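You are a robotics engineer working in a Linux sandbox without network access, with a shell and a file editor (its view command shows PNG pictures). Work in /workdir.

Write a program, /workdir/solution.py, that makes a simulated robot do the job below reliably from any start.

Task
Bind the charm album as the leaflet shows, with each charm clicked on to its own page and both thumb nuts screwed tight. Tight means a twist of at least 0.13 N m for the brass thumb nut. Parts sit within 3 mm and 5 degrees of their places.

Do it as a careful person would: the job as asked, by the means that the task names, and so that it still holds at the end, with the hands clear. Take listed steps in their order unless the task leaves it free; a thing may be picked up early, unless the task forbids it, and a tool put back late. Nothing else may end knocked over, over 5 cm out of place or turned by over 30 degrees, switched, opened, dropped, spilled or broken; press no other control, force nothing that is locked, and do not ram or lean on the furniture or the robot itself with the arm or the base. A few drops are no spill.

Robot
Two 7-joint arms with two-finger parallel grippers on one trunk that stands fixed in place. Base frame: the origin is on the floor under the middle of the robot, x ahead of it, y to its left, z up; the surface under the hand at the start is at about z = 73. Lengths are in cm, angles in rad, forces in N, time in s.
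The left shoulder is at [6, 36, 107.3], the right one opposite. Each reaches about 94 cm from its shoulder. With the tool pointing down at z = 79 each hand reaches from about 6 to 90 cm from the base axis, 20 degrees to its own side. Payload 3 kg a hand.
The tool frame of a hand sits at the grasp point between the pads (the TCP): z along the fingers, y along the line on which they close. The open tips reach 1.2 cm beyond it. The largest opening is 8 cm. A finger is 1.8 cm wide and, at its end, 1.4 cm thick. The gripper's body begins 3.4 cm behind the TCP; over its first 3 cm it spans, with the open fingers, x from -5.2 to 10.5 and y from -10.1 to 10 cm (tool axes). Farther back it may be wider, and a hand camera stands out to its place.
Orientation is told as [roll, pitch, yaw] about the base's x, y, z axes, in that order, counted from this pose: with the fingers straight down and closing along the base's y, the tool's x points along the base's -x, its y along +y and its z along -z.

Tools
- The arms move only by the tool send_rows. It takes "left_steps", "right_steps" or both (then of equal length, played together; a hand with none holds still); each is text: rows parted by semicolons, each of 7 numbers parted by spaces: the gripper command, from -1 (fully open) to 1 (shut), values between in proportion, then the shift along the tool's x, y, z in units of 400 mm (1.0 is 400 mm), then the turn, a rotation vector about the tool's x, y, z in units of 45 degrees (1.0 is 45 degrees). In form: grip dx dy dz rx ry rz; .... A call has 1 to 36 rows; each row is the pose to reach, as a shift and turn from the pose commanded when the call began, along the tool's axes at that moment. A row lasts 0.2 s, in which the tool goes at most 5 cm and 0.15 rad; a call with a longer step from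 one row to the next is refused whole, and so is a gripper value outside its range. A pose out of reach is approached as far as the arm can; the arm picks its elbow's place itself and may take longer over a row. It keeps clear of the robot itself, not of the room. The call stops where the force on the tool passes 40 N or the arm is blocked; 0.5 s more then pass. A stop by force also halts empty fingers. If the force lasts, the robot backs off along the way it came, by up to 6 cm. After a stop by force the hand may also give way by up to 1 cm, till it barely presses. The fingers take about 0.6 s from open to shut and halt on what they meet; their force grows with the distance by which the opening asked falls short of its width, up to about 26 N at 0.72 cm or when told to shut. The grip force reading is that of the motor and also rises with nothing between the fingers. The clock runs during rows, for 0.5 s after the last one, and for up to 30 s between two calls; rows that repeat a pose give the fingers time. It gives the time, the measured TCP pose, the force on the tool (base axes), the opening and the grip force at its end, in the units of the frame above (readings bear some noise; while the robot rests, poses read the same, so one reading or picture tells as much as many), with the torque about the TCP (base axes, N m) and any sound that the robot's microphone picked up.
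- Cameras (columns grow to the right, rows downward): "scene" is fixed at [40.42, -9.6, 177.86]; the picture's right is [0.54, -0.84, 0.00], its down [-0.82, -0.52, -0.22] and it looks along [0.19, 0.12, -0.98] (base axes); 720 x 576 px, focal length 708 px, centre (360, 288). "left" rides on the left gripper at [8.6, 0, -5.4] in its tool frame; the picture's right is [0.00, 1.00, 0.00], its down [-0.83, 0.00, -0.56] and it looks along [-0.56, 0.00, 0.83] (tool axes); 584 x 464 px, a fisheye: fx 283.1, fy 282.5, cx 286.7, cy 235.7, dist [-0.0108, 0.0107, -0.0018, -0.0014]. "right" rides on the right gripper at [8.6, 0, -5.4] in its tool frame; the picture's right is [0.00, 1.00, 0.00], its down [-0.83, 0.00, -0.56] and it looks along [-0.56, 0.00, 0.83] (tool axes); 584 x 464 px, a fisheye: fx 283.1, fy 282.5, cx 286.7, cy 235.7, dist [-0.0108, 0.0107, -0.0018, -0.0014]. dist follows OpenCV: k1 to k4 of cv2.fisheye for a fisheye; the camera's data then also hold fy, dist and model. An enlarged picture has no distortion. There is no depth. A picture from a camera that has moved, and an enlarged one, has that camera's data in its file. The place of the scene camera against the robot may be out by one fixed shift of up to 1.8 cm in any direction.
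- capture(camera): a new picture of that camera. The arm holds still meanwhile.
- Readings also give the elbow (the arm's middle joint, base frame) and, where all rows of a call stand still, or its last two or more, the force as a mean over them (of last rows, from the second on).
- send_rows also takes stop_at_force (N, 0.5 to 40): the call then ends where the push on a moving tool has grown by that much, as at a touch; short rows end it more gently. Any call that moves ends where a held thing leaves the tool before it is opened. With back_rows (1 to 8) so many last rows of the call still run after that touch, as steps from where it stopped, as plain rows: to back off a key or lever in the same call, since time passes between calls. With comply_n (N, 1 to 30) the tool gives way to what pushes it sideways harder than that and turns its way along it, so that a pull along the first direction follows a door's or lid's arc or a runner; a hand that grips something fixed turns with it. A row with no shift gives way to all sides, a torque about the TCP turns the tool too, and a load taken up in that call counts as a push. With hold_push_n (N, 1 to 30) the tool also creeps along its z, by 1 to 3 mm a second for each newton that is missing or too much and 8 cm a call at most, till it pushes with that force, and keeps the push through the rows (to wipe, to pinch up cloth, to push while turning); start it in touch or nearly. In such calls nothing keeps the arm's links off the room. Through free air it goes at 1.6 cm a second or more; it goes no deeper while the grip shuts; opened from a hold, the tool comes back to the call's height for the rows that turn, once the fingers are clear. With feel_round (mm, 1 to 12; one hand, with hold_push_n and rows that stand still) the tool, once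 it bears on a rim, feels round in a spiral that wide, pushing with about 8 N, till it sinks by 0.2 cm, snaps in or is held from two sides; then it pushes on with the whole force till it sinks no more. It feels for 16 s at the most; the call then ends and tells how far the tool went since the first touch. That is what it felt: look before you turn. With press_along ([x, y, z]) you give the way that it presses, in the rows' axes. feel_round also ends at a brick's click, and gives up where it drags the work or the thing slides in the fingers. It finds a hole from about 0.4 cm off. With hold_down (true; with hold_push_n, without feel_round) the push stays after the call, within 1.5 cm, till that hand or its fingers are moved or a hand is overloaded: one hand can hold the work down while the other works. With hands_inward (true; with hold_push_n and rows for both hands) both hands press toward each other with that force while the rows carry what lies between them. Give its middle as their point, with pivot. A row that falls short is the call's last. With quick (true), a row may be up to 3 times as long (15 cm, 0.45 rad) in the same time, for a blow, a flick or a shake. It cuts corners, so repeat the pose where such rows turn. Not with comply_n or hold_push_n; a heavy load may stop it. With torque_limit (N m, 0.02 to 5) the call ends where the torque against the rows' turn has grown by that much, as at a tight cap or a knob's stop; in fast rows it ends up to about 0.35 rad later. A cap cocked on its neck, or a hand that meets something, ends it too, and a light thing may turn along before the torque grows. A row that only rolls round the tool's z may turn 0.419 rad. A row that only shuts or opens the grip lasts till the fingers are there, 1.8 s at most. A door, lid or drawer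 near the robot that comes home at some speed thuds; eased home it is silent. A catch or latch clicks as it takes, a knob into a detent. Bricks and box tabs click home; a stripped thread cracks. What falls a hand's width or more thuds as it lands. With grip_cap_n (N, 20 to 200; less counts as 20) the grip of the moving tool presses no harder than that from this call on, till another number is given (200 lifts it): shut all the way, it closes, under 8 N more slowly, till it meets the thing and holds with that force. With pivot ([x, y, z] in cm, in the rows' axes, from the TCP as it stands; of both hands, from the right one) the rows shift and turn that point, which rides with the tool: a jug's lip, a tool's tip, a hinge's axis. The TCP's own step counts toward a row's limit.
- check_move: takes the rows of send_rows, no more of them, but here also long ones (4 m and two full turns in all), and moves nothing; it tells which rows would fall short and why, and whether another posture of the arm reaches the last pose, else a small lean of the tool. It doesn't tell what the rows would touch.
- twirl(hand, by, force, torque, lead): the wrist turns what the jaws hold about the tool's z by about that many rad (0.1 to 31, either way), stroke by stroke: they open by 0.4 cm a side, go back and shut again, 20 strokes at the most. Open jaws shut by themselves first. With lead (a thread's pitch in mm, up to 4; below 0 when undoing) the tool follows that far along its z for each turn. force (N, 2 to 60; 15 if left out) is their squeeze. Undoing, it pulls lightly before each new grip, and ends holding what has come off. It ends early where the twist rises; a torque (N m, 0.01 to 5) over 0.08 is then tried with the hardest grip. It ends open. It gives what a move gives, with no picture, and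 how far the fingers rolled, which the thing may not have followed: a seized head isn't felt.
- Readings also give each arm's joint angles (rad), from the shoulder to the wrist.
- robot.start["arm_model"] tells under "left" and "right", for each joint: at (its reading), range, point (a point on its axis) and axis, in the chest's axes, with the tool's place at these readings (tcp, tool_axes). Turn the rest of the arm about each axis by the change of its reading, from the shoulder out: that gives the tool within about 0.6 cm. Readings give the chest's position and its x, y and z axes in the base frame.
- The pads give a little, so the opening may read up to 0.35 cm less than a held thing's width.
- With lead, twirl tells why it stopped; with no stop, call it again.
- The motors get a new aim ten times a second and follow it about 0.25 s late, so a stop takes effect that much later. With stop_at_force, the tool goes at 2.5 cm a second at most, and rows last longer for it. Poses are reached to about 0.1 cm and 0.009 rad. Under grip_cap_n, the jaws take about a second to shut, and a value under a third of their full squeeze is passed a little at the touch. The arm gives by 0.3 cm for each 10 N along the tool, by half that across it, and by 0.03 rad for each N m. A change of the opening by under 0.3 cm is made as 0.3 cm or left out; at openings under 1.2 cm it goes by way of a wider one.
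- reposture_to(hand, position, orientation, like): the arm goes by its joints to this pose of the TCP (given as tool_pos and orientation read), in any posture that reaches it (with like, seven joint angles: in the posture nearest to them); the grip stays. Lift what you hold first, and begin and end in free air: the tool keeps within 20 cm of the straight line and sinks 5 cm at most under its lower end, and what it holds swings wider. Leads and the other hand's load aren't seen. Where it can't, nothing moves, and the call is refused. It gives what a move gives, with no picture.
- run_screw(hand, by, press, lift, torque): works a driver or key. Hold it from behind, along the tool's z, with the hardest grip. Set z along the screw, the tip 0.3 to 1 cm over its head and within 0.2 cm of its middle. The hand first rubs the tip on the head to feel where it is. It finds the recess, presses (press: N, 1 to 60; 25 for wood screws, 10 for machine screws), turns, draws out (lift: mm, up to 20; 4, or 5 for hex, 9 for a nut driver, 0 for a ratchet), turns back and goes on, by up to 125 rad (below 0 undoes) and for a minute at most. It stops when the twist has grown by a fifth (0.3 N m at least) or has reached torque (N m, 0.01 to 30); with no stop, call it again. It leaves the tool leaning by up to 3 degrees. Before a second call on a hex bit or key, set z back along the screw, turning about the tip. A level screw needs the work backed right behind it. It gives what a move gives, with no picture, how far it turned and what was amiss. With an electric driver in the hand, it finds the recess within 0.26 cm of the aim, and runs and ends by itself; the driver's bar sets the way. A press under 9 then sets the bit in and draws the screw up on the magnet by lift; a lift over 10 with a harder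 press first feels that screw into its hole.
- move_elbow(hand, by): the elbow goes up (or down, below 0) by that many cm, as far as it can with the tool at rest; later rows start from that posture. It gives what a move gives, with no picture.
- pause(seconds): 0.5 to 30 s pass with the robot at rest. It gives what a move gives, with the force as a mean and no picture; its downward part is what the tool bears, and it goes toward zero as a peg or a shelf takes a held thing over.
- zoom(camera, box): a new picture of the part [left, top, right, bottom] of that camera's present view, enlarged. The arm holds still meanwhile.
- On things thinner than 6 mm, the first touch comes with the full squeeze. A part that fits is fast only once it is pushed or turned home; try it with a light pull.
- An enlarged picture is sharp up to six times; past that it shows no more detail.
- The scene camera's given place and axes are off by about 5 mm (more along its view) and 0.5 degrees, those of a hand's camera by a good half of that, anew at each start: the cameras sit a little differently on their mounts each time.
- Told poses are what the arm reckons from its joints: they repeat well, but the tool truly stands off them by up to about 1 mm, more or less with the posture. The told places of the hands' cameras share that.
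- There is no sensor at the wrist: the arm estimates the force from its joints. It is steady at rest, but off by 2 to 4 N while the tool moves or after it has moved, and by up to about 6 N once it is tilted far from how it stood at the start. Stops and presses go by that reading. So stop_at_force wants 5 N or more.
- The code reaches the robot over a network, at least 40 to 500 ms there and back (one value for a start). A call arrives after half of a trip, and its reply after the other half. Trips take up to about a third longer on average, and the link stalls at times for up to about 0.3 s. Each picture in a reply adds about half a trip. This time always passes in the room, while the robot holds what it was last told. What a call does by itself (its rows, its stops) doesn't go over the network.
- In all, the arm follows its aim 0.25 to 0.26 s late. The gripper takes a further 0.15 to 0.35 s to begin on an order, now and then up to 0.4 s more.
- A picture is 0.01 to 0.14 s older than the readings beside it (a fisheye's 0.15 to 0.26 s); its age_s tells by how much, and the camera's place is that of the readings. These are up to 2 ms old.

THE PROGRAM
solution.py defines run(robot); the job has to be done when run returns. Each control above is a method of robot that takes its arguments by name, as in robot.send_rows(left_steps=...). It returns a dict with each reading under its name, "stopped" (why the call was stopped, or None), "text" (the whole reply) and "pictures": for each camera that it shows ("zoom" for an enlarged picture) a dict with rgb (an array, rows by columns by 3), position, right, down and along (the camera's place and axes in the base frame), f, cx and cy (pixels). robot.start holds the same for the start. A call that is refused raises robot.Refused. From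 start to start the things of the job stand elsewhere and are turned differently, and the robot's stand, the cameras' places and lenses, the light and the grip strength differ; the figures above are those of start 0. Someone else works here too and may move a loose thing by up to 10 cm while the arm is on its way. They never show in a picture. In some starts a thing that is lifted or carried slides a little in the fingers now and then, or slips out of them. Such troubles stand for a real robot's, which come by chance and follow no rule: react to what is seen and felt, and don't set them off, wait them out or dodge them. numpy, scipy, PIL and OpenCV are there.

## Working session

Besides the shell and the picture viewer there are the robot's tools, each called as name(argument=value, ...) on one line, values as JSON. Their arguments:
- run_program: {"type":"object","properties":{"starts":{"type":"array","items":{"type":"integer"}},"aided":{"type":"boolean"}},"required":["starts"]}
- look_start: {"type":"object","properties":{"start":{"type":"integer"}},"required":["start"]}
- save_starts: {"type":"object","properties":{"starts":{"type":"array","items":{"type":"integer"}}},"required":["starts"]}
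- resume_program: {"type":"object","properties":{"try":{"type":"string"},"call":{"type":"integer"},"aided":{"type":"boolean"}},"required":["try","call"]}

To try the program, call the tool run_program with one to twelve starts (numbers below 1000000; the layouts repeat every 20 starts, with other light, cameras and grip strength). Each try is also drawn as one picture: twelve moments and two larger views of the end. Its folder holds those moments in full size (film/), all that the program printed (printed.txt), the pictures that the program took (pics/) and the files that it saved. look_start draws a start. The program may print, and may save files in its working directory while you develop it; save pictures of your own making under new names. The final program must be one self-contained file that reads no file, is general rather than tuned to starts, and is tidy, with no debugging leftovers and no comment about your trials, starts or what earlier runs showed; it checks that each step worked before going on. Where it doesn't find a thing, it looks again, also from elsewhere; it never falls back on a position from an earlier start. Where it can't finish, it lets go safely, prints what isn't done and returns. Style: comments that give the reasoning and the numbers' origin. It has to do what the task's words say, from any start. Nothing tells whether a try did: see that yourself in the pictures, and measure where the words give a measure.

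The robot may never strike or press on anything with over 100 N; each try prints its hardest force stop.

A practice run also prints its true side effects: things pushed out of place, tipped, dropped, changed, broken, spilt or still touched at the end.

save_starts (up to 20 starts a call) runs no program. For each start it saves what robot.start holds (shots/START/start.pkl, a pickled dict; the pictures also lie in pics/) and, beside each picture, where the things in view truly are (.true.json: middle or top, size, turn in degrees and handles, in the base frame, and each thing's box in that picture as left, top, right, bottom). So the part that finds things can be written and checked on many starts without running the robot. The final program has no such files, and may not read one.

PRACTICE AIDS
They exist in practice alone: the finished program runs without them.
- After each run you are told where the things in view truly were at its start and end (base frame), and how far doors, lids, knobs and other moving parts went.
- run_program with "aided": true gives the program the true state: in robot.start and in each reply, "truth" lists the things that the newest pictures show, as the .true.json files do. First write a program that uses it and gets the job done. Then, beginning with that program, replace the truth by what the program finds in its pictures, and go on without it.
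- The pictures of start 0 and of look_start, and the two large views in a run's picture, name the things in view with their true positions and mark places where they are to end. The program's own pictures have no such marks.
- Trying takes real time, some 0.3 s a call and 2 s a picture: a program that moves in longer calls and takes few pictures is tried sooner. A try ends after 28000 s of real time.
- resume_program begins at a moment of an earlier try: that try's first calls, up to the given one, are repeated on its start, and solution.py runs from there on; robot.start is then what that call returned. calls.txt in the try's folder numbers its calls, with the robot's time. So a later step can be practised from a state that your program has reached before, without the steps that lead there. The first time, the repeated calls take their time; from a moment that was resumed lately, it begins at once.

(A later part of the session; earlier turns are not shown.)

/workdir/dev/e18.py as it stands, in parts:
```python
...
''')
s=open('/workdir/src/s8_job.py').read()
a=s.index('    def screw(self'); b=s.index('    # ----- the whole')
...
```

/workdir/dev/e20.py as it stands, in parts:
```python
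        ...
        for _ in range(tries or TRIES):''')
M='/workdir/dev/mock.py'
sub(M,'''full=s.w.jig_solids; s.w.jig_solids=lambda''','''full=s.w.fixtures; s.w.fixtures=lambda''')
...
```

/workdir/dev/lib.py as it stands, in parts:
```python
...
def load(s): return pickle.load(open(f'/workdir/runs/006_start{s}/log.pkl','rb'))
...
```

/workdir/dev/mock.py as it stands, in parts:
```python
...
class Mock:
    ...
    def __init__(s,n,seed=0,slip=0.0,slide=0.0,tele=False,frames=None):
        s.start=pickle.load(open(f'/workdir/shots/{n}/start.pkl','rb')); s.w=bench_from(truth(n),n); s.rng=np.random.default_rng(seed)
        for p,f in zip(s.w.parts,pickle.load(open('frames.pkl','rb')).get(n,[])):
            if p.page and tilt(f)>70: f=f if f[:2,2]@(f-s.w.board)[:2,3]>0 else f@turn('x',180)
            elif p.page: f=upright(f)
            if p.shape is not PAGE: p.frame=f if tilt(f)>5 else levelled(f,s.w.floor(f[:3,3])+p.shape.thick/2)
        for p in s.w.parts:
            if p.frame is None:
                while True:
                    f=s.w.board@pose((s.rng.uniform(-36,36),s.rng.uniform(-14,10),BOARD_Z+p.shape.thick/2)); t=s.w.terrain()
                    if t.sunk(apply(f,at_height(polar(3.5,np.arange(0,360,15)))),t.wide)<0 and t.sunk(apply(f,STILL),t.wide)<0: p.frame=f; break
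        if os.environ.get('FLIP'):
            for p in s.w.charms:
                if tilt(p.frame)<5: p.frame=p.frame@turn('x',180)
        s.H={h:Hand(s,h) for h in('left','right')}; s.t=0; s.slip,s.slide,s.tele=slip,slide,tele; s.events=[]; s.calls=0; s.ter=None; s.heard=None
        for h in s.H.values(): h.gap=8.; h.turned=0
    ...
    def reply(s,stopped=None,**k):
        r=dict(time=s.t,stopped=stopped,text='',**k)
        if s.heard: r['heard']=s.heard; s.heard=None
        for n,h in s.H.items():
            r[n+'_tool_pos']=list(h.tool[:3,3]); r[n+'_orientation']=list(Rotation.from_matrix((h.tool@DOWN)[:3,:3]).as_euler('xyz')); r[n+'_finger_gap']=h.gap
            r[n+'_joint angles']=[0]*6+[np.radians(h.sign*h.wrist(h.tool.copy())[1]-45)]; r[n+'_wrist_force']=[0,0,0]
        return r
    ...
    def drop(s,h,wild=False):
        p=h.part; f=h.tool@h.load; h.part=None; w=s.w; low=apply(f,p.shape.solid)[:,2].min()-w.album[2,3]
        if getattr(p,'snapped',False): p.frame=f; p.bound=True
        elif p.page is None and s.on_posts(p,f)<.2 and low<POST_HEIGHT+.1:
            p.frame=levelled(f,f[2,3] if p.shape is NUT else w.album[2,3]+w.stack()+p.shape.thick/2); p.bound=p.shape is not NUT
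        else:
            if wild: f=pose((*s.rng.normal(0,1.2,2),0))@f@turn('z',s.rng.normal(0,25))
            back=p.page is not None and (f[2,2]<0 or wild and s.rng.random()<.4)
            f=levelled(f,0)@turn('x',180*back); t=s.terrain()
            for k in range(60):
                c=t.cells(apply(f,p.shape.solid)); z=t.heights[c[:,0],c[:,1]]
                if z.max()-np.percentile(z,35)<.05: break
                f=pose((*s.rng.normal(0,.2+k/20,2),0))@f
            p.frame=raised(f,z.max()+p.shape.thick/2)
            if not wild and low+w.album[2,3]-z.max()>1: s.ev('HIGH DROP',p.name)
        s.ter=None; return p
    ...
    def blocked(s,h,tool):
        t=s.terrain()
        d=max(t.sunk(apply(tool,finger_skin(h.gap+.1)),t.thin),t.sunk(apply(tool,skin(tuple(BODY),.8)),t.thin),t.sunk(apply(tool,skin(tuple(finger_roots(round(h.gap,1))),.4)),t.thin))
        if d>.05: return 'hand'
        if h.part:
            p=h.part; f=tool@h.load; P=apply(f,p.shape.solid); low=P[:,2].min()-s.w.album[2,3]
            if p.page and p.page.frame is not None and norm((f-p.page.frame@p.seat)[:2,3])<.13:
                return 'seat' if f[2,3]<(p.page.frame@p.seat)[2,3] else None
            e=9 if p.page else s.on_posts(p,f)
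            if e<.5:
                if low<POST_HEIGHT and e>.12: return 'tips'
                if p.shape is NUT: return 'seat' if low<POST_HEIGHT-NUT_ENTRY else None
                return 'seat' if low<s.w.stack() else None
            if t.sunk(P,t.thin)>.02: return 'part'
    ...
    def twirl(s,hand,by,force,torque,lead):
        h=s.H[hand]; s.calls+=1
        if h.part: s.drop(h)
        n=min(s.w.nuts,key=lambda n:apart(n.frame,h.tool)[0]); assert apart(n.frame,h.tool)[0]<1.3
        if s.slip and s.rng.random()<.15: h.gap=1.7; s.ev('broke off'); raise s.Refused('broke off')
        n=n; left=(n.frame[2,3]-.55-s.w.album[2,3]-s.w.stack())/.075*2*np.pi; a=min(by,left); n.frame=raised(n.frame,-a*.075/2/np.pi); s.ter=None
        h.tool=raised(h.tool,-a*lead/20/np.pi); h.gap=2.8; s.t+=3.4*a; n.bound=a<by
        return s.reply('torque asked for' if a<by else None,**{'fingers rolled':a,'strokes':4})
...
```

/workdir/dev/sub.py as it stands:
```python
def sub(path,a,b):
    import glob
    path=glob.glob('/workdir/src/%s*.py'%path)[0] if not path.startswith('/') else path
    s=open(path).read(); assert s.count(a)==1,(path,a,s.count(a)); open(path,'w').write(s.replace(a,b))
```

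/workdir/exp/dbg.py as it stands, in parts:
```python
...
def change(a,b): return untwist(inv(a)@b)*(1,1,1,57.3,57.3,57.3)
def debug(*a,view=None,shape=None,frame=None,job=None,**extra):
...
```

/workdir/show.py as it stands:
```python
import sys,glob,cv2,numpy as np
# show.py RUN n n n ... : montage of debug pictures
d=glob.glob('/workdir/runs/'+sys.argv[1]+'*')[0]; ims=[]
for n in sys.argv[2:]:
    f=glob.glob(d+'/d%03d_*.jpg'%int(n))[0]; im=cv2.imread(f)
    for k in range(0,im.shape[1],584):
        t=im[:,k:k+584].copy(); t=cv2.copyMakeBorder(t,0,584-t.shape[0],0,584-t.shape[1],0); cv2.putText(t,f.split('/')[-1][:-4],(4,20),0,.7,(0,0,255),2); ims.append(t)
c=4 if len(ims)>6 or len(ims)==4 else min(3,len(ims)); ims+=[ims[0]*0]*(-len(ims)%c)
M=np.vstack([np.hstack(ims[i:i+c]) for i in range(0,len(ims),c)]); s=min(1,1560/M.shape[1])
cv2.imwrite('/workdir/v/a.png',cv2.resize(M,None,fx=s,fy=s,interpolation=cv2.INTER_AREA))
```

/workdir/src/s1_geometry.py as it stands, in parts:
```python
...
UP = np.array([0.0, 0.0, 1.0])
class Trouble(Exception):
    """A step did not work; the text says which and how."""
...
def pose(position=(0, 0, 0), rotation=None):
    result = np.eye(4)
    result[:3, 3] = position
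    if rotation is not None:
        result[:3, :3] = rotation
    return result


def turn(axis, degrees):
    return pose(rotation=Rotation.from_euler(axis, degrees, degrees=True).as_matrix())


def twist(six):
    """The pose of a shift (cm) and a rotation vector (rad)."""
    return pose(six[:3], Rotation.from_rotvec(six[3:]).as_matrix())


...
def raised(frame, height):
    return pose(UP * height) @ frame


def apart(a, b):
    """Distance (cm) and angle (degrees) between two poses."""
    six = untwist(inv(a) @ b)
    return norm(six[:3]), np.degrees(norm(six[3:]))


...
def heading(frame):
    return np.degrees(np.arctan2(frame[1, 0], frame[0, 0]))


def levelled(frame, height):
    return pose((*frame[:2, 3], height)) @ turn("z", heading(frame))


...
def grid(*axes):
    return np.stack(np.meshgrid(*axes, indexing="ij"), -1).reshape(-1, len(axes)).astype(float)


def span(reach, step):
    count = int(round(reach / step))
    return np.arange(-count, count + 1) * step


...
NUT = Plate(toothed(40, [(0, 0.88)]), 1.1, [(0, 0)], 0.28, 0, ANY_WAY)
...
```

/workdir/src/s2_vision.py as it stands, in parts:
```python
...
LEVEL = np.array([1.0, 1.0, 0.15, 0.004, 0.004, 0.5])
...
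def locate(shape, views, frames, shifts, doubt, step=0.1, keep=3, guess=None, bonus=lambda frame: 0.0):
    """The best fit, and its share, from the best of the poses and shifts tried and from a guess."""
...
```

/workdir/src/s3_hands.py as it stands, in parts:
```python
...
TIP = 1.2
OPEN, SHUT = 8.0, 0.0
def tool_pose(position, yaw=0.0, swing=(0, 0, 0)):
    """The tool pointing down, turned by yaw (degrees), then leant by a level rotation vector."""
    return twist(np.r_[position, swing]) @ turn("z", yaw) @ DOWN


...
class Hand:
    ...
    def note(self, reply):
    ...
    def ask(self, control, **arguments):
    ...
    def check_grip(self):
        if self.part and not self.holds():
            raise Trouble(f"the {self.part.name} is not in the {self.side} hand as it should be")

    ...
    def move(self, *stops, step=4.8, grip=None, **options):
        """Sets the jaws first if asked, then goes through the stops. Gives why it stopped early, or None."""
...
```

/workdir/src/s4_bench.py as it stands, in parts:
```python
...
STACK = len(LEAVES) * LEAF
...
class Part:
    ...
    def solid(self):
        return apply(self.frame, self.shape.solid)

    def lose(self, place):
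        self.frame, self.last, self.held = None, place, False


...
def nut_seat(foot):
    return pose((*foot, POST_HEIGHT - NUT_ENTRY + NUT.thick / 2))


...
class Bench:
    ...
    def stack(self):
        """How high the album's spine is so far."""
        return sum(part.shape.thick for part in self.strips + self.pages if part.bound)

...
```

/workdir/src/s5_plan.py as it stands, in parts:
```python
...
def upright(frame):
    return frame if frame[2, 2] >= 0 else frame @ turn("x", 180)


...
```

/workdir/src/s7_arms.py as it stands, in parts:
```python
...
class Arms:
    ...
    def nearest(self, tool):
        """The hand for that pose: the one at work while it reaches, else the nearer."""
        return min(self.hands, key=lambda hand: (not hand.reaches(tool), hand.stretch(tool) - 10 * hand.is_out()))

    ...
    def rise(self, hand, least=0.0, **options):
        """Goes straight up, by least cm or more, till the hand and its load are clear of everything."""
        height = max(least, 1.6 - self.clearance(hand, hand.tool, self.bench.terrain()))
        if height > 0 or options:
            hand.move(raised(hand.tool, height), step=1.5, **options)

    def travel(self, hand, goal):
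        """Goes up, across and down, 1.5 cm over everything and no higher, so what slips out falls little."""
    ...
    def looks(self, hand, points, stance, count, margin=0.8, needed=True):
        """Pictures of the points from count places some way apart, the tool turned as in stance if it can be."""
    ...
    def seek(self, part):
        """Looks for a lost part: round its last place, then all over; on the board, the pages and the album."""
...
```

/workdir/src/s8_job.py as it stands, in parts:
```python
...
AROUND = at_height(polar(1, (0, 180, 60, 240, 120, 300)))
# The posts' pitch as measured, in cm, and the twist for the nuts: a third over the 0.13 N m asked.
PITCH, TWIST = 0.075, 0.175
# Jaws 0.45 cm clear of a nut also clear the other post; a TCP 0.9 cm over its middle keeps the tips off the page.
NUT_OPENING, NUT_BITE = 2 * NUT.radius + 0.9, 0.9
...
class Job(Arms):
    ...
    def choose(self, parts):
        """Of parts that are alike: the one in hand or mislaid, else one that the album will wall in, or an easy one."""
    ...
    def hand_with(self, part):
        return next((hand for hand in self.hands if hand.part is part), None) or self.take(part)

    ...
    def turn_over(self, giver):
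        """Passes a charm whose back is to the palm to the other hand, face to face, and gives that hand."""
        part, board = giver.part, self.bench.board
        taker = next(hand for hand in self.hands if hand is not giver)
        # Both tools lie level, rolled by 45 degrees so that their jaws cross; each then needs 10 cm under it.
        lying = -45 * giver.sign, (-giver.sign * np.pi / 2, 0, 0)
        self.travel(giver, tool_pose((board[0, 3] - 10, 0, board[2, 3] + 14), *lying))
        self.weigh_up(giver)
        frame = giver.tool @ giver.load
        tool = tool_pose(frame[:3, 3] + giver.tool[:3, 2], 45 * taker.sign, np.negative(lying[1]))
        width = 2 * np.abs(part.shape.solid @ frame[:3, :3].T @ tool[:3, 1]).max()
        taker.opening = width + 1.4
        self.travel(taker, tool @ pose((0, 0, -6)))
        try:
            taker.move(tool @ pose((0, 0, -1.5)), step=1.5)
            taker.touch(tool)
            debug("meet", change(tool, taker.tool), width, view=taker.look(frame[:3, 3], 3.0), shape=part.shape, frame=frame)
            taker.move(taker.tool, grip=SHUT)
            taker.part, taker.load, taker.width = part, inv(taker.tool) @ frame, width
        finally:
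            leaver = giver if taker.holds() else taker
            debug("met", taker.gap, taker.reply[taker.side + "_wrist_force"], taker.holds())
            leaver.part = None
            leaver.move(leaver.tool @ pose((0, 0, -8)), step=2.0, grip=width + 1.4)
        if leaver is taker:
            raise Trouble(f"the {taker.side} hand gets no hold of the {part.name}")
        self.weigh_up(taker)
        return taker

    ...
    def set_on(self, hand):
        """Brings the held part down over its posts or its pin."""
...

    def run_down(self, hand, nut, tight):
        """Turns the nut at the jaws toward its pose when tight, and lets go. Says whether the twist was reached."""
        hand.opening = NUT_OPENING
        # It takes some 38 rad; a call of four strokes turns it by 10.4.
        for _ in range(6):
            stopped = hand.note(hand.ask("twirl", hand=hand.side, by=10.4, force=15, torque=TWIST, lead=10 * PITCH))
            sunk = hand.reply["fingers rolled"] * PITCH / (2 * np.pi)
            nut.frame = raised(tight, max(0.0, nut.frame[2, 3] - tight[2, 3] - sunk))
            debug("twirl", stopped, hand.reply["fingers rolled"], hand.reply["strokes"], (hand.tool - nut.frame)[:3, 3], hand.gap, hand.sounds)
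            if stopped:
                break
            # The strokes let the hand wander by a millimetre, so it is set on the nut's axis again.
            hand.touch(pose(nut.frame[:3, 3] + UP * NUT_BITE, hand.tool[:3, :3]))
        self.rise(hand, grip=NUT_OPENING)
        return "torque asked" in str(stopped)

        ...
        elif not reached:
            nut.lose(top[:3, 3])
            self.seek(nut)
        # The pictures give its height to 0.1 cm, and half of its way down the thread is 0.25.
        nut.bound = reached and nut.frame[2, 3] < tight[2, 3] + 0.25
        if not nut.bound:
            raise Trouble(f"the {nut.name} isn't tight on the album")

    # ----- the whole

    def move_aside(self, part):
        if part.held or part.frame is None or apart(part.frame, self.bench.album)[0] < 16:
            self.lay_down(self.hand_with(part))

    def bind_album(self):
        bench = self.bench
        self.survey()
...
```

run_program(starts=[413,302])

```text
start 413: the program crashed; ended at 1519 s after 436 calls; force stops 0; side effects: none; picture: runs/024_start413/film.png
truly, at the start (base frame, cm): spine strip middle [75.2, 14.4, 74.2], turned -20.0 degrees; blue tag page middle [69.0, -38.0, 75.5], turned -90.0 degrees; spine strip middle [46.5, -13.0, 74.5], turned 111.0 degrees; yellow tag page middle [59.5, 2.0, 75.5], turned -90.0 degrees; spine strip middle [52.9, 21.0, 74.5], turned 103.0 degrees; green tag page middle [50.0, -38.0, 75.5], turned -90.0 degrees; spine strip middle [70.7, -14.2, 74.5], turned 101.0 degrees; pink tag page middle [69.0, 2.0, 75.5], turned -90.0 degrees; spine strip middle [43.1, -18.6, 74.4], turned 55.0 degrees; black album cover middle [59.5, -38.0, 75.5], turned -90.0 degrees; gold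 ring charm middle [59.5, -7.5, 74.5], turned -60.0 degrees; purple flower charm middle [67.8, -47.6, 74.5], turned -108.0 degrees; white hexagon charm middle [42.4, 14.4, 74.1], turned -88.0 degrees; teal sun charm middle [53.0, -10.8, 74.5], turned 88.0 degrees; red cog charm middle [51.3, -22.1, 74.5], turned 54.0 degrees; brass thumb nut middle [41.3, -5.6, 73.5], turned -90.0 degrees
truly, at the end (base frame, cm): spine strip middle [61.1, -12.7, 78.4], turned -90.0 degrees; blue tag page middle [61.1, -18.0, 76.0], turned -89.0 degrees; spine strip middle [61.0, -12.6, 77.3], turned 91.0 degrees; yellow tag page middle [61.1, -17.9, 77.1], turned -89.0 degrees; spine strip middle [61.0, -12.7, 76.2], turned 91.0 degrees; green tag page middle [61.1, -18.0, 78.2], turned -90.0 degrees; spine strip middle [61.1, -12.6, 75.1], turned 91.0 degrees; pink tag page middle [61.1, -18.0, 79.3], turned -90.0 degrees; spine strip middle [61.1, -12.7, 79.5], turned 90.0 degrees; black album cover middle [61.1, -17.9, 80.4], turned -90.0 degrees; gold ring charm middle [61.1, -20.4, 76.2], turned -63.0 degrees; purple flower charm middle [61.2, -20.3, 77.3], turned -88.0 degrees; white hexagon charm middle [61.0, -20.4, 78.4], turned -30.0 degrees; teal sun charm middle [61.1, -20.4, 79.5], turned 84.0 degrees; red cog charm middle [61.1, -20.3, 80.7], turned 54.0 degrees; brass thumb nut middle [63.1, -12.7, 80.8], turned 99.0 degrees
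.95 [-0.02  0.    0.81] [ 0.   -0.02  0.09  0.21 -0.16 -0.  ] 1.7
 575 d100 seat 0.99 [-0.02  0.16  0.04  0.03  0.01 -0.21]
 578 d101 held thumb nut 0.96 [ 0.02 -0.    0.83] [-0.01  0.04 -0.02 -0.01  0.03  0.01] 1.66
 581      peck [0. 0.] [-0.03  0.05] 0.06 0.37 -0.4 [-0.9  0.7  2.8]
 581 d102 held thumb nut 0.96 [0.03 0.   0.82] [ 0.01  0.01  0.01  0.08 -0.22  0.01] 1.66
 620      twirl None 10.4 5 [-0.07  0.03  0.97] 2.77 []
 661      twirl None 10.4 5 [-0.15  0.08  0.92] 2.77 []
 709      twirl None 10.4 5 [-0.1   0.1   0.98] 2.77 []
 751      twirl None 10.4 5 [-0.13  0.03  1.03] 2.74 []
 777      twirl the twist at the wrist rose to the torque asked for 2.18 4 [-0.02  0.03  0.88] 2.77 []
 782 d103 nut 0.79 [-0.05  0.    0.04  0.25  0.22 -0.48]
 782      nut [-5.3  2. ]
 793 d104 sight thumb nut 0.94 [-0.1  -0.17 -0.  ]
 793      grasp thumb nut right 2.29 1.76 0.7 [ 15.04 -70.73] 0.0 [-0.   0.   0.9] [0. 0. 0.]
 798 d105 held thumb nut 0.96 [ 0.06 -0.01  0.92] [-0.06 -0.03 -0.02 -0.27  0.08  0.  ] 1.66
 803 d106 seat 0.99 [ 0.02 -0.09 -0.04 -0.01 -0.    0.  ]
 806 d107 held thumb nut 0.98 [ 0.06 -0.01  0.93] [ 0.    0.   -0.   -0.01  0.    0.01] 1.66
 809      peck [0. 0.] [0.04 0.01] -0.41 0.37 -0.4 [ 1.5 -1.6 -0.2]
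 809 d108 held thumb nut 0.98 [ 0.07 -0.01  0.92] [-0.01 -0.    0.01 -0.05  0.05  0.  ] 1.66
 848      twirl None 10.4 5 [-0.01 -0.08  0.63] 2.77 ['snap']
 888      twirl None 10.4 4 [-0.06 -0.1   1.01] 2.77 ['snap']
 937      twirl None 10.4 5 [-0.04  0.02  0.94] 2.77 ['snap']
 977      twirl None 10.4 5 [-0.1  -0.04  1.1 ] 2.77 ['snap']
1017      twirl None 10.4 4 [-0.13 -0.02  0.84] 2.77 ['snap']
1066      twirl None 10.4 5 [0.01 0.01 0.87] 2.77 ['snap']
1072 d109 nut 0.81 [ 0.03 -0.02  0.08 -0.08 -0.16 -0.91]
Trying again: the thumb nut isn't tight on the album.
1118      twirl None 10.4 5 [-0.12  0.02  0.93] 2.77 ['snap']
1167      twirl None 10.4 5 [-0.08  0.03  0.9 ] 2.77 ['snap']
1207      twirl None 10.4 5 [-0.05 -0.    0.86] 2.77 ['snap']
1248      twirl None 10.4 5 [-0.1  -0.05  0.84] 2.77 ['snap']
1288      twirl None 10.4 4 [-0.02  0.11  0.85] 2.77 ['snap']
1336      twirl None 10.4 5 [ 0.03 -0.04  0.81] 2.77 ['snap']
1342 d110 nut 0.83 [ 0.09 -0.01  0.07  0.34 -0.07  0.03]
Trying again: the thumb nut isn't tight on the album.
1388      twirl None 10.4 5 [-0.03 -0.1   0.99] 2.81 ['snap']
1436      twirl None 10.4 5 [-0.06  0.01  0.84] 2.77 ['snap']
1477      twirl None 10.4 5 [-0.11 -0.07  0.91] 2.77 ['snap']
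dev time limit

start 302: the program ran to its end; ended at 1286 s after 479 calls; force stops 0; side effects: none; picture: runs/024_start302/film.png
truly, at the start (base frame, cm): spine strip middle [68.1, 20.0, 74.5], turned -126.0 degrees; blue tag page middle [79.0, -38.0, 75.5], turned -90.0 degrees; spine strip middle [79.5, -13.0, 74.5], turned -77.0 degrees; yellow tag page middle [69.5, 2.0, 75.5], turned -90.0 degrees; spine strip middle [83.4, 17.3, 74.5], turned 86.0 degrees; green tag page middle [60.0, -38.0, 75.5], turned -90.0 degrees; spine strip middle [54.0, -2.2, 74.5], turned 179.0 degrees; pink tag page middle [79.0, 2.0, 75.5], turned -90.0 degrees; spine strip middle [54.2, -11.1, 74.5], turned -148.0 degrees; black album cover middle [69.5, -38.0, 75.5], turned -90.0 degrees; gold ring charm middle [62.6, 23.1, 74.1], turned 179.0 degrees; purple flower charm middle [52.5, -40.4, 74.2], turned 93.0 degrees; white hexagon charm middle [55.1, 17.3, 74.5], turned 171.0 degrees; teal sun charm middle [59.4, 12.8, 74.5], turned 83.0 degrees; red cog charm middle [84.2, -44.3, 74.5], turned -127.0 degrees; brass thumb nut middle [58.9, -25.2, 74.6], turned 14.0 degrees
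truly, at the end (base frame, cm): spine strip middle [71.0, -12.7, 78.4], turned -91.0 degrees; blue tag page middle [71.1, -18.0, 76.0], turned -89.0 degrees; spine strip middle [71.0, -12.7, 75.1], turned -89.0 degrees; yellow tag page middle [71.0, -18.0, 77.1], turned -90.0 degrees; spine strip middle [71.0, -12.7, 79.5], turned 89.0 degrees; green tag page middle [71.0, -18.0, 78.2], turned -90.0 degrees; spine strip middle [71.0, -12.7, 77.3], turned -90.0 degrees; pink tag page middle [70.9, -18.0, 79.2], turned -91.0 degrees; spine strip middle [71.0, -12.7, 76.2], turned -89.0 degrees; black album cover middle [70.9, -18.0, 80.4], turned -91.0 degrees; gold ring charm middle [71.1, -20.4, 76.2], turned -171.0 degrees; purple flower charm middle [71.0, -20.4, 77.3], turned -92.0 degrees; white hexagon charm middle [71.0, -20.4, 78.4], turned 151.0 degrees; teal sun charm middle [70.9, -20.4, 79.5], turned 89.0 degrees; red cog charm middle [70.9, -20.4, 80.7], turned -127.0 degrees; brass thumb nut middle [73.0, -12.7, 80.8], turned -18.0 degrees
5 2 [] [ 0.19  0.06 -0.07]
time: 1178.6 | left_tool_pos: [56.3, 60.08, 91.1] | left_orientation: [-0.002, 0.0, -0.005] | left_wrist_force: [1.7, 0.4, 1.1] | left_mean force: [1.65, 0.46, 1.05] | left_moment: [0.05, 0.19, -0.01] | left_finger_gap: 2.4 | left_gripper_force: 0.1 | left_joint angles: [-0.183, 0.262, -0.265, 2.187, 0.106, 0.707, -0.525] | left_elbow: [21.19, 40
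1195      escalate 0.27 None 1.5 2 [] [ 0.25  0.18 -0.09]
time: 1195.6 | left_tool_pos: [56.3, 60.08, 91.1] | left_orientation: [-0.002, 0.0, -0.005] | left_wrist_force: [1.0, 1.0, 0.8] | left_mean force: [0.96, 0.8, 0.84] | left_moment: [0.04, 0.12, -0.06] | left_finger_gap: 2.4 | left_gripper_force: 0.1 | left_joint angles: [-0.183, 0.262, -0.265, 2.187, 0.106, 0.707, -0.525] | left_elbow: [21.19, 40.
1219      escalate 0.33 None 1.5 2 [] [ 0.19  0.26 -0.03]
time: 1219.4 | left_tool_pos: [56.3, 60.08, 91.1] | left_orientation: [-0.002, 0.0, -0.005] | left_wrist_force: [0.5, 0.3, 2.0] | left_mean force: [0.47, 0.32, 1.91] | left_moment: [0.2, 0.06, 0.02] | left_finger_gap: 2.4 | left_gripper_force: 0.1 | left_joint angles: [-0.183, 0.262, -0.265, 2.187, 0.106, 0.707, -0.525] | left_elbow: [21.19, 40.9
1235      escalate 0.4 None 1.5 2 [] [0.14 0.13 0.07]
time: 1235.9 | left_tool_pos: [56.3, 60.08, 91.1] | left_orientation: [-0.002, 0.0, -0.005] | left_wrist_force: [0.5, 0.1, 1.8] | left_mean force: [0.49, 0.17, 1.83] | left_moment: [0.11, 0.02, 0.05] | left_finger_gap: 2.4 | left_gripper_force: 0.0 | left_joint angles: [-0.183, 0.262, -0.265, 2.187, 0.106, 0.707, -0.525] | left_elbow: [21.19, 40.
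1259      escalate 0.5 None 1.5 2 [] [0.08 0.2  0.15]
time: 1259.2 | left_tool_pos: [56.3, 60.08, 91.1] | left_orientation: [-0.002, 0.0, -0.005] | left_wrist_force: [0.3, 0.6, 1.9] | left_mean force: [0.36, 0.66, 1.97] | left_moment: [0.1, 0.04, 0.05] | left_finger_gap: 2.4 | left_gripper_force: 0.0 | left_joint angles: [-0.183, 0.262, -0.265, 2.187, 0.106, 0.707, -0.525] | left_elbow: [21.19, 40.9
1276      escalate 0.7 None 1.5 2 [] [0.19 0.12 0.01]
time: 1276.0 | left_tool_pos: [56.3, 60.08, 91.1] | left_orientation: [-0.002, 0.0, -0.005] | left_wrist_force: [1.1, 0.7, 1.4] | left_mean force: [1.02, 0.71, 1.46] | left_moment: [0.03, 0.09, -0.15] | left_finger_gap: 2.4 | left_gripper_force: 0.0 | left_joint angles: [-0.183, 0.262, -0.265, 2.187, 0.106, 0.707, -0.525] | left_elbow: [21.19, 40
1281 d117 nut 0.81 [ 0.   -0.02  0.09 -0.04 -0.04  0.07]
The album is bound and both nuts are tight.
```

```bash
cd /workdir; grep -v "^time:" runs/024_start302/printed.txt | cut -c1-170 | grep -n -E "push|Trying|twirl|escalate|nut|short|unwound|rock|shove|lay" ; echo ------; cut -c1-170 runs/024_start413/printed.txt | grep -E "push|Trying|nut|short|unwound|rock|shove|lay" | head -60; python3 show.py 024_start413 103 105 108 109 110
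```

```text
4:  42      found thumb nut 1.29 [-0.31  6.01 -0.05] 0.0 1.0 True
5:  42      found thumb nut 1.18 [  7.16 -12.12  -0.05] 0.0 1.0 True
18: 103 d003 sight thumb nut 0.9 [ 0.06 -0.1   0.  ]
19: 103      grasp thumb nut right 2.24 1.76 0.7 [  0.01 -59.41] 0.0 [0.  0.  0.9] [0. 0. 0.]
20: 109 d004 held thumb nut 0.95 [ 0.01 -0.01  0.9 ] [-0.01 -0.01 -0.    0.02 -0.02  0.01] 1.65
21: 109      lay down thumb nut [ 0.   -9.5  -0.05] 0.03
26: 130      lay down spine strip [-8.  -9.5 -0.2] 0.1
27:Trying again: the spine strip has to be taken anew to go on the album.
47: 218      lay down gold ring [-10.   -6.5  -0.2] 30.91
48:Trying again: the gold ring has to be taken anew to go on the album.
50: 247      unwound left [-0.41  0.25 -0.04  2.2   0.02  0.7  -0.46]
58: 279      push 19 stopped in row 9 ( ['snap'] [ 71.08 -20.44  77.81] [-0.1 -1.3  2. ]
67: 308      rock 0.2 [-0.06 -0.03 -0.01] 4.09 None [-0.3 -1.4  0.4]
68: 311      rocked 0.96
77: 340      rock 0.2 [ 0.02 -0.08 -0.02] 3.28 None [-0.3 -1.2 -0.1]
78: 343      rocked 0.66
83:Trying again: the fingers met something beside the purple flower.
88: 379      lay down purple flower [10.  -6.5 -0.2] 26.23
89:Trying again: the purple flower has to be taken anew to go on the album.
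98: 425      push 19 stopped in row 8 ( ['snap'] [ 70.95 -20.46  78.23] [ 0.6 -2.2  0.7]
125: 529      push 19 stopped in row 9 ( ['snap'] [ 71.07 -20.45  79.91] [-0.4 -2.3  3.1]
128: 540      unwound right [-0.41  0.24 -0.03  2.19  0.01  0.71 -0.46]
135: 567      rock 0.2 [-0.06  0.   -0.01] 1.89 None [-0.8 -0.7  1.4]
136: 569      rocked 0.09
154: 635      push 19 stopped in row 11  ['snap'] [ 71.13 -20.52  80.23] [ 0.  -1.   2.6]
163: 670      rock 0.2 [-0.05  0.02  0.  ] 0.84 None [1.  0.6 0.2]
164: 672      rocked 0.01
182: 735      push 19 stopped in row 11  ['snap'] [ 70.98 -20.38  81.57] [-0.2 -1.8  2.4]
184: 739      nut [-5.3 -2. ]
185: 742 d106 sight thumb nut 0.93 [ 0.07 -0.08  0.  ]
186: 742      grasp thumb nut right 2.2 1.76 0.7 [ 30.01 -32.91] 0.0 [-0.   0.   0.9] [0. 0. 0.]
187: 748 d107 held thumb nut 0.98 [ 0.01 -0.01  0.8 ] [-0.   -0.01  0.1   0.06 -0.   -0.01] 1.65
189: 757 d109 held thumb nut 1.0 [ 0.02 -0.01  0.8 ] [-0.01 -0.01  0.    0.02  0.32 -0.  ] 1.65
191: 760 d110 held thumb nut 1.0 [ 0.04 -0.01  0.79] [-0.01 -0.01  0.01 -0.15  0.27 -0.  ] 1.65
192: 800      twirl None 10.4 5 [ 0.08 -0.05  0.85] 2.76 ['snap']
193: 840      twirl None 10.4 4 [-0.15 -0.12  0.97] 2.76 ['snap']
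194: 890      twirl None 10.4 5 [-0.08 -0.05  1.  ] 2.76 ['snap']
195: 936      twirl the twist at the wrist rose to the torque asked for 6.72 6 [-0.05 -0.05  0.95] 2.76 ['snap']
196: 942 d111 nut 0.76 [ 0.05  0.01  0.08  0.15 -0.22 -0.23]
197: 942      nut [-5.3  2. ]
198: 945 d112 sight thumb nut 0.89 [ 0.06 -0.12  0.  ]
199: 945      grasp thumb nut right 2.2 1.76 0.7 [59.94  3.47] 0.0 [-0.   0.   0.9] [0. 0. 0.]
200: 951 d113 held thumb nut 1.0 [0.04 0.   0.92] [-0.02 -0.03 -0.02  0.14  0.29 -0.  ] 1.68
202: 959 d115 held thumb nut 1.0 [ 0.04 -0.    0.92] [ 0.   -0.   -0.   -0.08 -0.   -0.  ] 1.68
204: 963 d116 held thumb nut 1.0 [ 0.04 -0.    0.92] [ 0.   -0.01 -0.   -0.11  0.03 -0.01] 1.68
205:1002      twirl None 10.4 5 [-0.02 -0.03  0.97] 2.76 ['snap']
206:1043      twirl None 10.4 5 [-0.05 -0.06  1.06] 2.76 ['snap']
207:1092      twirl None 10.4 5 [-0.01 -0.09  0.79] 2.79 ['snap']
208:1131      twirl the twist at the wrist rose to the torque asked for 7.54 5 [-0.04 -0.14  0.9 ] 2.67 ['snap']
209:1147      escalate 0.13 the twist at the wrist rose to the torque asked for 0.02 2 [] [ 0.12 -0.08  0.  ]
210:1166      escalate 0.17 the twist at the wrist rose to the torque asked for 1.03 2 [] [ 0.07  0.08 -0.05]
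211:1178      escalate 0.22 None 1.5 2 [] [ 0.19  0.06 -0.07]
212:1195      escalate 0.27 None 1.5 2 [] [ 0.25  0.18 -0.09]
213:1219      escalate 0.33 None 1.5 2 [] [ 0.19  0.26 -0.03]
214:1235      escalate 0.4 None 1.5 2 [] [0.14 0.13 0.07]
215:1259      escalate 0.5 None 1.5 2 [] [0.08 0.2  0.15]
216:1276      escalate 0.7 None 1.5 2 [] [0.19 0.12 0.01]
217:1281 d117 nut 0.81 [ 0.   -0.02  0.09 -0.04 -0.04  0.07]
218:The album is bound and both nuts are tight.
------
  38      found thumb nut 1.13 [-13.59 -10.16  -0.05] 0.0 1.0 True
  38      found thumb nut 1.11 [-12.37 -19.72  -1.15] 0.0 1.0 True
 130      rock 0.2 [-0.    0.04  0.01] 4.38 None [ 1.5 -1.7 -0.3]
 132      rocked 1.75
 164      push 19 stopped in row 7 ( ['snap'] [ 61.   -20.45  77.72] [ 1.7 -2.7  2.7]
 252      push 19 stopped in row 9 ( ['snap'] [ 61.05 -20.47  78.19] [-1.4 -3.4  1.7]
 316      rock 0.2 [ 0.03  0.02 -0.02] 2.18 None [ 1.3 -2.4 -0.6]
 318      rocked 0.53
 336      lay down white hexagon [-18.   -8.   -0.2] 31.12
Trying again: the white hexagon has to be taken anew to go on the album.
 385      push 19 stopped in row 8 ( ['snap'] [ 61.04 -20.4   79.87] [ 1.8 -3.1  0.7]
 416      rock 0.2 [-0.03 -0.03  0.03] 1.94 None [0.7 0.1 2.3]
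 419      rocked 0.09
 476      push 19 stopped in row 9 ( ['snap'] [ 61.28 -20.55  80.12] [-0.1 -2.5  3.6]
 552      push 19 stopped in row 11  ['snap'] [ 61.16 -20.38  81.49] [-0.2 -1.1  4.5]
 556      nut [-5.3 -2. ]
 566 d098 sight thumb nut 0.85 [ 0.03 -0.12  0.01]
 566      grasp thumb nut left 2.2 1.76 0.7 [-90.01  -3.08] 0.0 [-0.  -0.   0.9] [0. 0. 0.]
 571 d099 held thumb nut 0.95 [-0.02  0.    0.81] [ 0.   -0.02  0.09  0.21 -0.16 -0.  ] 1.7
 578 d101 held thumb nut 0.96 [ 0.02 -0.    0.83] [-0.01  0.04 -0.02 -0.01  0.03  0.01] 1.66
 581 d102 held thumb nut 0.96 [0.03 0.   0.82] [ 0.01  0.01  0.01  0.08 -0.22  0.01] 1.66
 782 d103 nut 0.79 [-0.05  0.    0.04  0.25  0.22 -0.48]
 782      nut [-5.3  2. ]
 793 d104 sight thumb nut 0.94 [-0.1  -0.17 -0.  ]
 793      grasp thumb nut right 2.29 1.76 0.7 [ 15.04 -70.73] 0.0 [-0.   0.   0.9] [0. 0. 0.]
 798 d105 held thumb nut 0.96 [ 0.06 -0.01  0.92] [-0.06 -0.03 -0.02 -0.27  0.08  0.  ] 1.66
 806 d107 held thumb nut 0.98 [ 0.06 -0.01  0.93] [ 0.    0.   -0.   -0.01  0.    0.01] 1.66
 809 d108 held thumb nut 0.98 [ 0.07 -0.01  0.92] [-0.01 -0.    0.01 -0.05  0.05  0.  ] 1.66
1072 d109 nut 0.81 [ 0.03 -0.02  0.08 -0.08 -0.16 -0.91]
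Trying again: the thumb nut isn't tight on the album.
1342 d110 nut 0.83 [ 0.09 -0.01  0.07  0.34 -0.07  0.03]
Trying again: the thumb nut isn't tight on the album.
```

View /workdir/v/a.png

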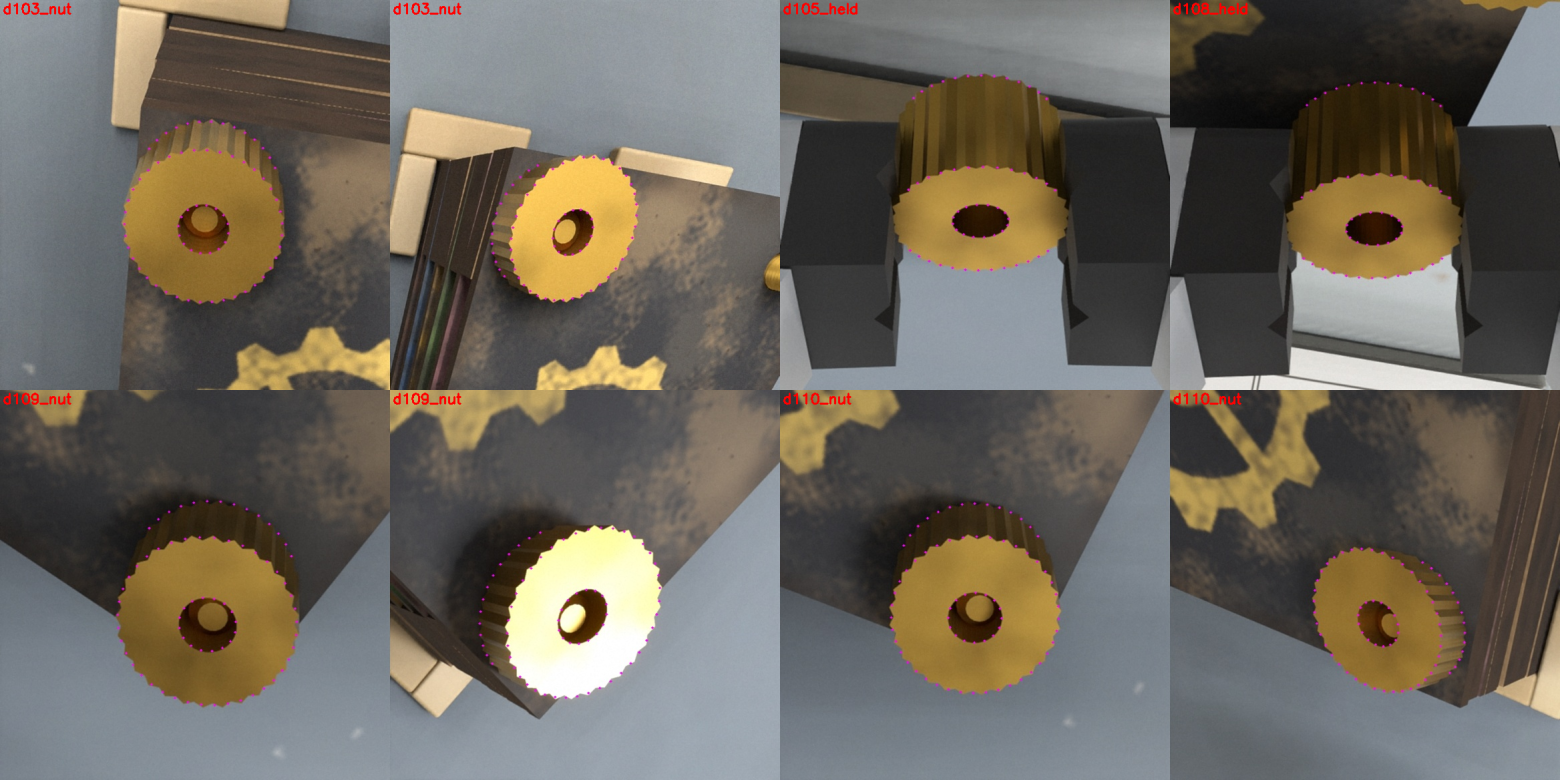

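```bash
cd /workdir/dev && python3 - <<'E'
from sub import sub
import re
p='/workdir/src/s8_job.py'; s=open(p).read()
a=s.index('    def run_down(self'); b=s.index('    # ----- the whole')
s=s[:a]+'''    def start_nut(self, nut, tight):
        """Sets a nut on its post, and gives the hand that is round it."""
        hand = self.hand_with(nut)
        self.set_on(hand)
        seat = self.bench.seat(nut)
        if (hand.tool @ hand.load)[2, 3] > seat[2, 3] - 0.2:
            hand.part, nut.held, nut.frame = None, False, seat
            return hand
        # Its faces look alike, but from one of them it slides over the thread without taking it.
        # It is gripped anew by its upper half, which leaves the lower to the other hand.
        hand.move(raised(hand.tool, tight[2, 3] + TIP + 0.1 - hand.tool[2, 3]), grip=NUT_OPENING)
        hand.load, nut.balked = inv(hand.tool) @ tight, 0
        hand.move(raised(hand.tool, 2.0), step=1.0, grip=SHUT)
        hand.check_grip()
        self.turn_over(hand)
        raise Trouble(f"the {nut.name} had to be turned over")

    @staticmethod
    def twirl(hand, nut, tight, by, torque):
        """Turns the nut at the jaws by that many rad at most. Says whether it met that twist."""
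        # The strokes let the hand wander by a millimetre, so it is set on the nut's axis again.
        over = pose(nut.frame[:3, 3] + UP * NUT_BITE, hand.tool[:3, :3])
        if hand.opening != SHUT or apart(hand.tool, over)[0] > 0.25:
            hand.move(over, step=0.3, grip=NUT_OPENING, stop_at_force=7)
        hand.opening = NUT_OPENING
        stopped = hand.note(hand.ask("twirl", hand=hand.side, by=by, force=15, torque=torque, lead=10 * PITCH))
        sunk = hand.reply["fingers rolled"] * PITCH / (2 * np.pi)
        nut.frame = raised(tight, max(0.0, nut.frame[2, 3] - tight[2, 3] - sunk))
        debug("twirl", torque, stopped, hand.reply["fingers rolled"], hand.reply["strokes"], (hand.tool - nut.frame)[:3, 3], hand.gap, hand.sounds)
        return "torque asked" in str(stopped)

    def run_down(self, hand, nut, tight):
        """Turns a nut down, some 40 rad, and says whether a fresh short turn then proves it tight."""
        for _ in range(6):
            # A weak grip slips before it gets to the full twist, so the proof is also tried once it should be down.
            ready = self.twirl(hand, nut, tight, 10.4, TWIST) or apart(nut.frame, tight)[0] < 0.01
            if ready and self.twirl(hand, nut, tight, 1.0, PROOF):
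                return True
        return False

    def screw(self, nuts, foot):
        """Sets a nut on the post at that foot and turns it down tight. One that is on it is never pulled."""
        bench = self.bench
        for nut in nuts:
            nut.seat = nut.seat if nut.bound else nut_seat(foot)
        top, down = bench.album @ nut_seat(foot), pose((*foot, STACK + NUT.thick / 2))
        nut = next((nut for nut in nuts if nut.frame is not None and apart(nut.frame, top)[0] < 0.9), None)
        if nut:
            tool = tool_pose(nut.frame[:3, 3] + UP * NUT_BITE, heading(bench.album) + 90)
            hand = self.nearest(tool)
            hand.opening = NUT_OPENING
            self.travel(hand, raised(tool, 2.0))
        else:
            nut = self.choose(nuts)
            hand = self.start_nut(nut, down)
        tight = bench.album @ down
        reached = self.run_down(hand, nut, tight)
        self.rise(hand, grip=NUT_OPENING)
        views = self.looks(hand, nut.solid(), hand.tool, 2, margin=1.2)
        frame, share = locate(NUT, views, [raised(tight, z) for z in np.arange(-0.2, 1.0, 0.1)],
                              grid(span(0.3, 0.1), span(0.3, 0.1), [0]), LEVEL * (1, 1, 3, 10, 10, 1), guess=nut.frame)
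        debug("nut", share, change(tight, frame), view=views, shape=NUT, frame=frame)
        if share > 0.45:
            nut.frame = frame
        elif not reached:
            nut.lose(top[:3, 3])
            self.seek(nut)
        # The pictures give its height to 0.1 cm, and half of its way down the thread is 0.25.
        nut.bound = reached and nut.frame[2, 3] < tight[2, 3] + 0.25
        if not nut.bound:
            raise Trouble(f"the {nut.name} isn't tight on the album")

'''+s[b:]
open(p,'w').write(s)
sub('s8','''    def start_nut(self, nut, tight):''','''    def start_nut(self, nut, down):''')
sub('s8','''        seat = self.bench.seat(nut)
        if (hand.tool''','''        seat, tight = self.bench.seat(nut), self.bench.album @ down
        if (hand.tool''')
sub('s8','''# The posts' pitch as measured, in cm, and the twist for the nuts: a third over the 0.13 N m asked.
PITCH, TWIST = 0.075, 0.175
''','''# The posts' pitch as measured, in cm.
PITCH = 0.075
# The nuts are turned with a third more than the 0.13 N m asked, about all that the pads can pass on,
# and count as tight when they then hold against a little more than that asked.
TWIST, PROOF = 0.175, 0.14
''')
sub('s8','''        """Passes a charm whose back is to the palm to the other hand, face to face, and gives that hand."""''',
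'''        """Passes a part that is held the wrong way up to the other hand, face to face, and gives that hand."""''')
sub('s8','''        tool = tool_pose(frame[:3, 3] + giver.tool[:3, 2], 45 * taker.sign, np.negative(lying[1]))
''','''        # A nut is narrower than a finger, so round it the two hands' tips can't pass each other.
        depth = max(1.0, 2 * TIP + 0.1 - giver.load[2, 3]) if part.shape is NUT else 1.0
        tool = tool_pose(frame[:3, 3] + depth * giver.tool[:3, 2], 45 * taker.sign, np.negative(lying[1]))
''')
M='/workdir/dev/mock.py'
sub(M,"""            for p in s.w.charms:
""","""            for p in s.w.charms*(os.environ['FLIP']=='1')+s.w.nuts[:1]:
""")
sub(M,"if p.shape is NUT: return 'seat' if","if p.shape is NUT and f[2,2]>0: return 'seat' if")
sub(M,"""            p.frame=levelled(f,f[2,3] if p.shape is NUT else w.album[2,3]+w.stack()+p.shape.thick/2); p.bound=p.shape is not NUT
""","""            p.frame=levelled(f,f[2,3] if p.shape is NUT and f[2,2]>0 else w.album[2,3]+w.stack()+p.shape.thick/2)@turn('x',180*(p.shape is NUT and f[2,2]<0)); p.bound=p.shape is not NUT
""")
sub(M,"back=p.page is not None and (","back=(p.page is not None or p.shape is NUT) and (")
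sub(M,"a=min(by,left);","a=min(by,left) if n.frame[2,2]>0 else by;")
sub(M,"s.w.parts,pickle.load(open('frames.pkl','rb')).get(n,[])):\n","s.w.parts,pickle.load(open('frames.pkl','rb')).get(n,[])):\n            f=upright(f) if p.shape is NUT else f\n")
E
time FLIP=2 python3 mock.py 5 v=1 | tail -50
```

```text
 496 seated black page 0.91 [ 0.02  0.    0.06 -0.01 -0.06 -0.  ]
 507 sight red cog 0.88 [0.01 0.04 0.03]
 507 grasp red cog left 2.4 2.76 0.7 [-96.67  -3.39] 0.02 [0.   0.   0.95] [0. 0. 0.]
 513 held red cog 0.9 [0.03 0.   0.94] [ 0.01  0.03  0.01 -0.11  0.04  0.03] 2.68
 518 seat 0.86 [-0.    0.01  0.01 -0.34 -0.03  0.01]
 520 held red cog 0.9 [ 0.03 -0.    0.93] [ 0.    0.01  0.01 -0.   -0.   -0.01] 2.68
 523 peck [0. 0.] [0. 0.] 0.05 0.65 -0.4 [0, 0, 0]
 524 held red cog 0.91 [ 0.04 -0.    0.93] [0.   0.   0.   0.02 0.   0.01] 2.68
 525 push 19 force ['snap'] [65.99 -5.44 81.6 ] [0, 0, 0]
 530 seated red cog 0.96 [ 0.02 -0.03  0.07  0.11  0.08  0.  ]
 530 nut [-5.3 -2. ]
 538 sight thumb nut 0.81 [-0.04 -0.05 -0.  ]
 538 grasp thumb nut right 2.2 1.76 0.7 [41.02 -1.48] 0.0 [-0.  -0.   0.9] [0. 0. 0.]
 544 held thumb nut 0.95 [ 0.03 -0.    0.88] [-0.02 -0.02  0.02  0.2  -0.14 -0.  ] 1.68
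 551 seat 0.93 [-0.   -0.    0.    0.01  0.   -0.05]
 553 held thumb nut 0.97 [ 0.03 -0.    0.88] [-0.   -0.    0.   -0.01  0.01 -0.  ] 1.68
 556 peck [0. 0.] [-0. -0.] -0.4 0.37 -0.4 [0, 0, 0]
 556 held thumb nut 0.98 [ 0.03 -0.    0.88] [-0. -0.  0. -0.  0.  0.] 1.68
 566 held thumb nut 0.95 [ 0.04 -0.    1.28] [ 0.   -0.    0.02  0.14  0.14 -0.  ] 1.68
 575 meet [ 0. -0. -0. -0.  0. -0.] 1.77
      MOCK 577 handover [ 0.   -0.04  1.2 ] -1.0
 577 met 1.56 [0, 0, 0] True
 580 held thumb nut 0.92 [ 0.02 -0.04  1.18] [-0.04  0.01 -0.04 -0.34  0.02  0.  ] 1.56
Trying again: the thumb nut had to be turned over.
 596 seat 0.92 [ 0.   -0.    0.01  0.    0.    0.04]
 599 held thumb nut 0.92 [ 0.03 -0.04  1.18] [-0.   -0.   -0.01 -0.13 -0.04  0.  ] 1.56
 601 peck [0. 0.] [-0. -0.] 0.04 0.37 -0.4 [0, 0, 0]
 602 held thumb nut 0.92 [ 0.03 -0.04  1.18] [-0.   -0.   -0.    0.01  0.01  0.  ] 1.56
 639 twirl 0.17 None 10.4 4 [ 0.  -0.   0.9] 2.8 ['snap']
 677 twirl 0.17 None 10.4 4 [ 0.  -0.   0.9] 2.8 ['snap']
 714 twirl 0.17 None 10.4 4 [ 0.  -0.   0.9] 2.8 ['snap']
 752 twirl 0.17 None 10.4 4 [ 0.   -0.    0.88] 2.8 ['snap']
 755 twirl 0.14 torque asked for 0.19 4 [-0.  -0.   0.9] 2.8 ['snap']
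 761 nut 0.78 [  0.     0.03  -0.    -0.03   0.04 -15.77]
 761 nut [-5.3  2. ]
 764 sight thumb nut 0.85 [ 0.03 -0.    0.  ]
 764 grasp thumb nut left 2.21 1.76 0.7 [-45.12  37.04] 0.0 [0.  0.  0.9] [0. 0. 0.]
 770 held thumb nut 0.95 [ 0.03 -0.    0.88] [-0.02  0.02  0.02 -0.22 -0.15 -0.  ] 1.68
 775 seat 0.94 [ 0.  0.  0.  0.  0. -0.]
 778 held thumb nut 0.95 [ 0.03 -0.    0.88] [-0.    0.    0.    0.02  0.01 -0.  ] 1.68
 781 peck [0. 0.] [-0.  0.] 0.04 0.37 -0.4 [0, 0, 0]
 781 held thumb nut 0.95 [ 0.03 -0.    0.88] [ 0. -0. -0. -0. -0. -0.] 1.68
 816 twirl 0.17 None 10.4 4 [ 0.03 -0.03  0.91] 2.8 ['snap']
 854 twirl 0.17 None 10.4 4 [-0.  -0.   0.9] 2.8 ['snap']
 892 twirl 0.17 None 10.4 4 [-0.  -0.   0.9] 2.8 ['snap']
 928 twirl 0.17 torque asked for 10.22 4 [-0.   -0.    0.89] 2.8 ['snap']
 931 twirl 0.14 torque asked for 0.0 4 [-0.  -0.   0.9] 2.8 ['snap']
 937 nut 0.79 [ 0.02  0.02 -0.    0.    0.03  1.82]
The album is bound and both nuts are tight.
== start 5 seed 0 robot time 942 calls 245 cpu 83 unbound [] ['handover']
real	1m22.792s
user	1m22.541s
sys	0m0.749s
```

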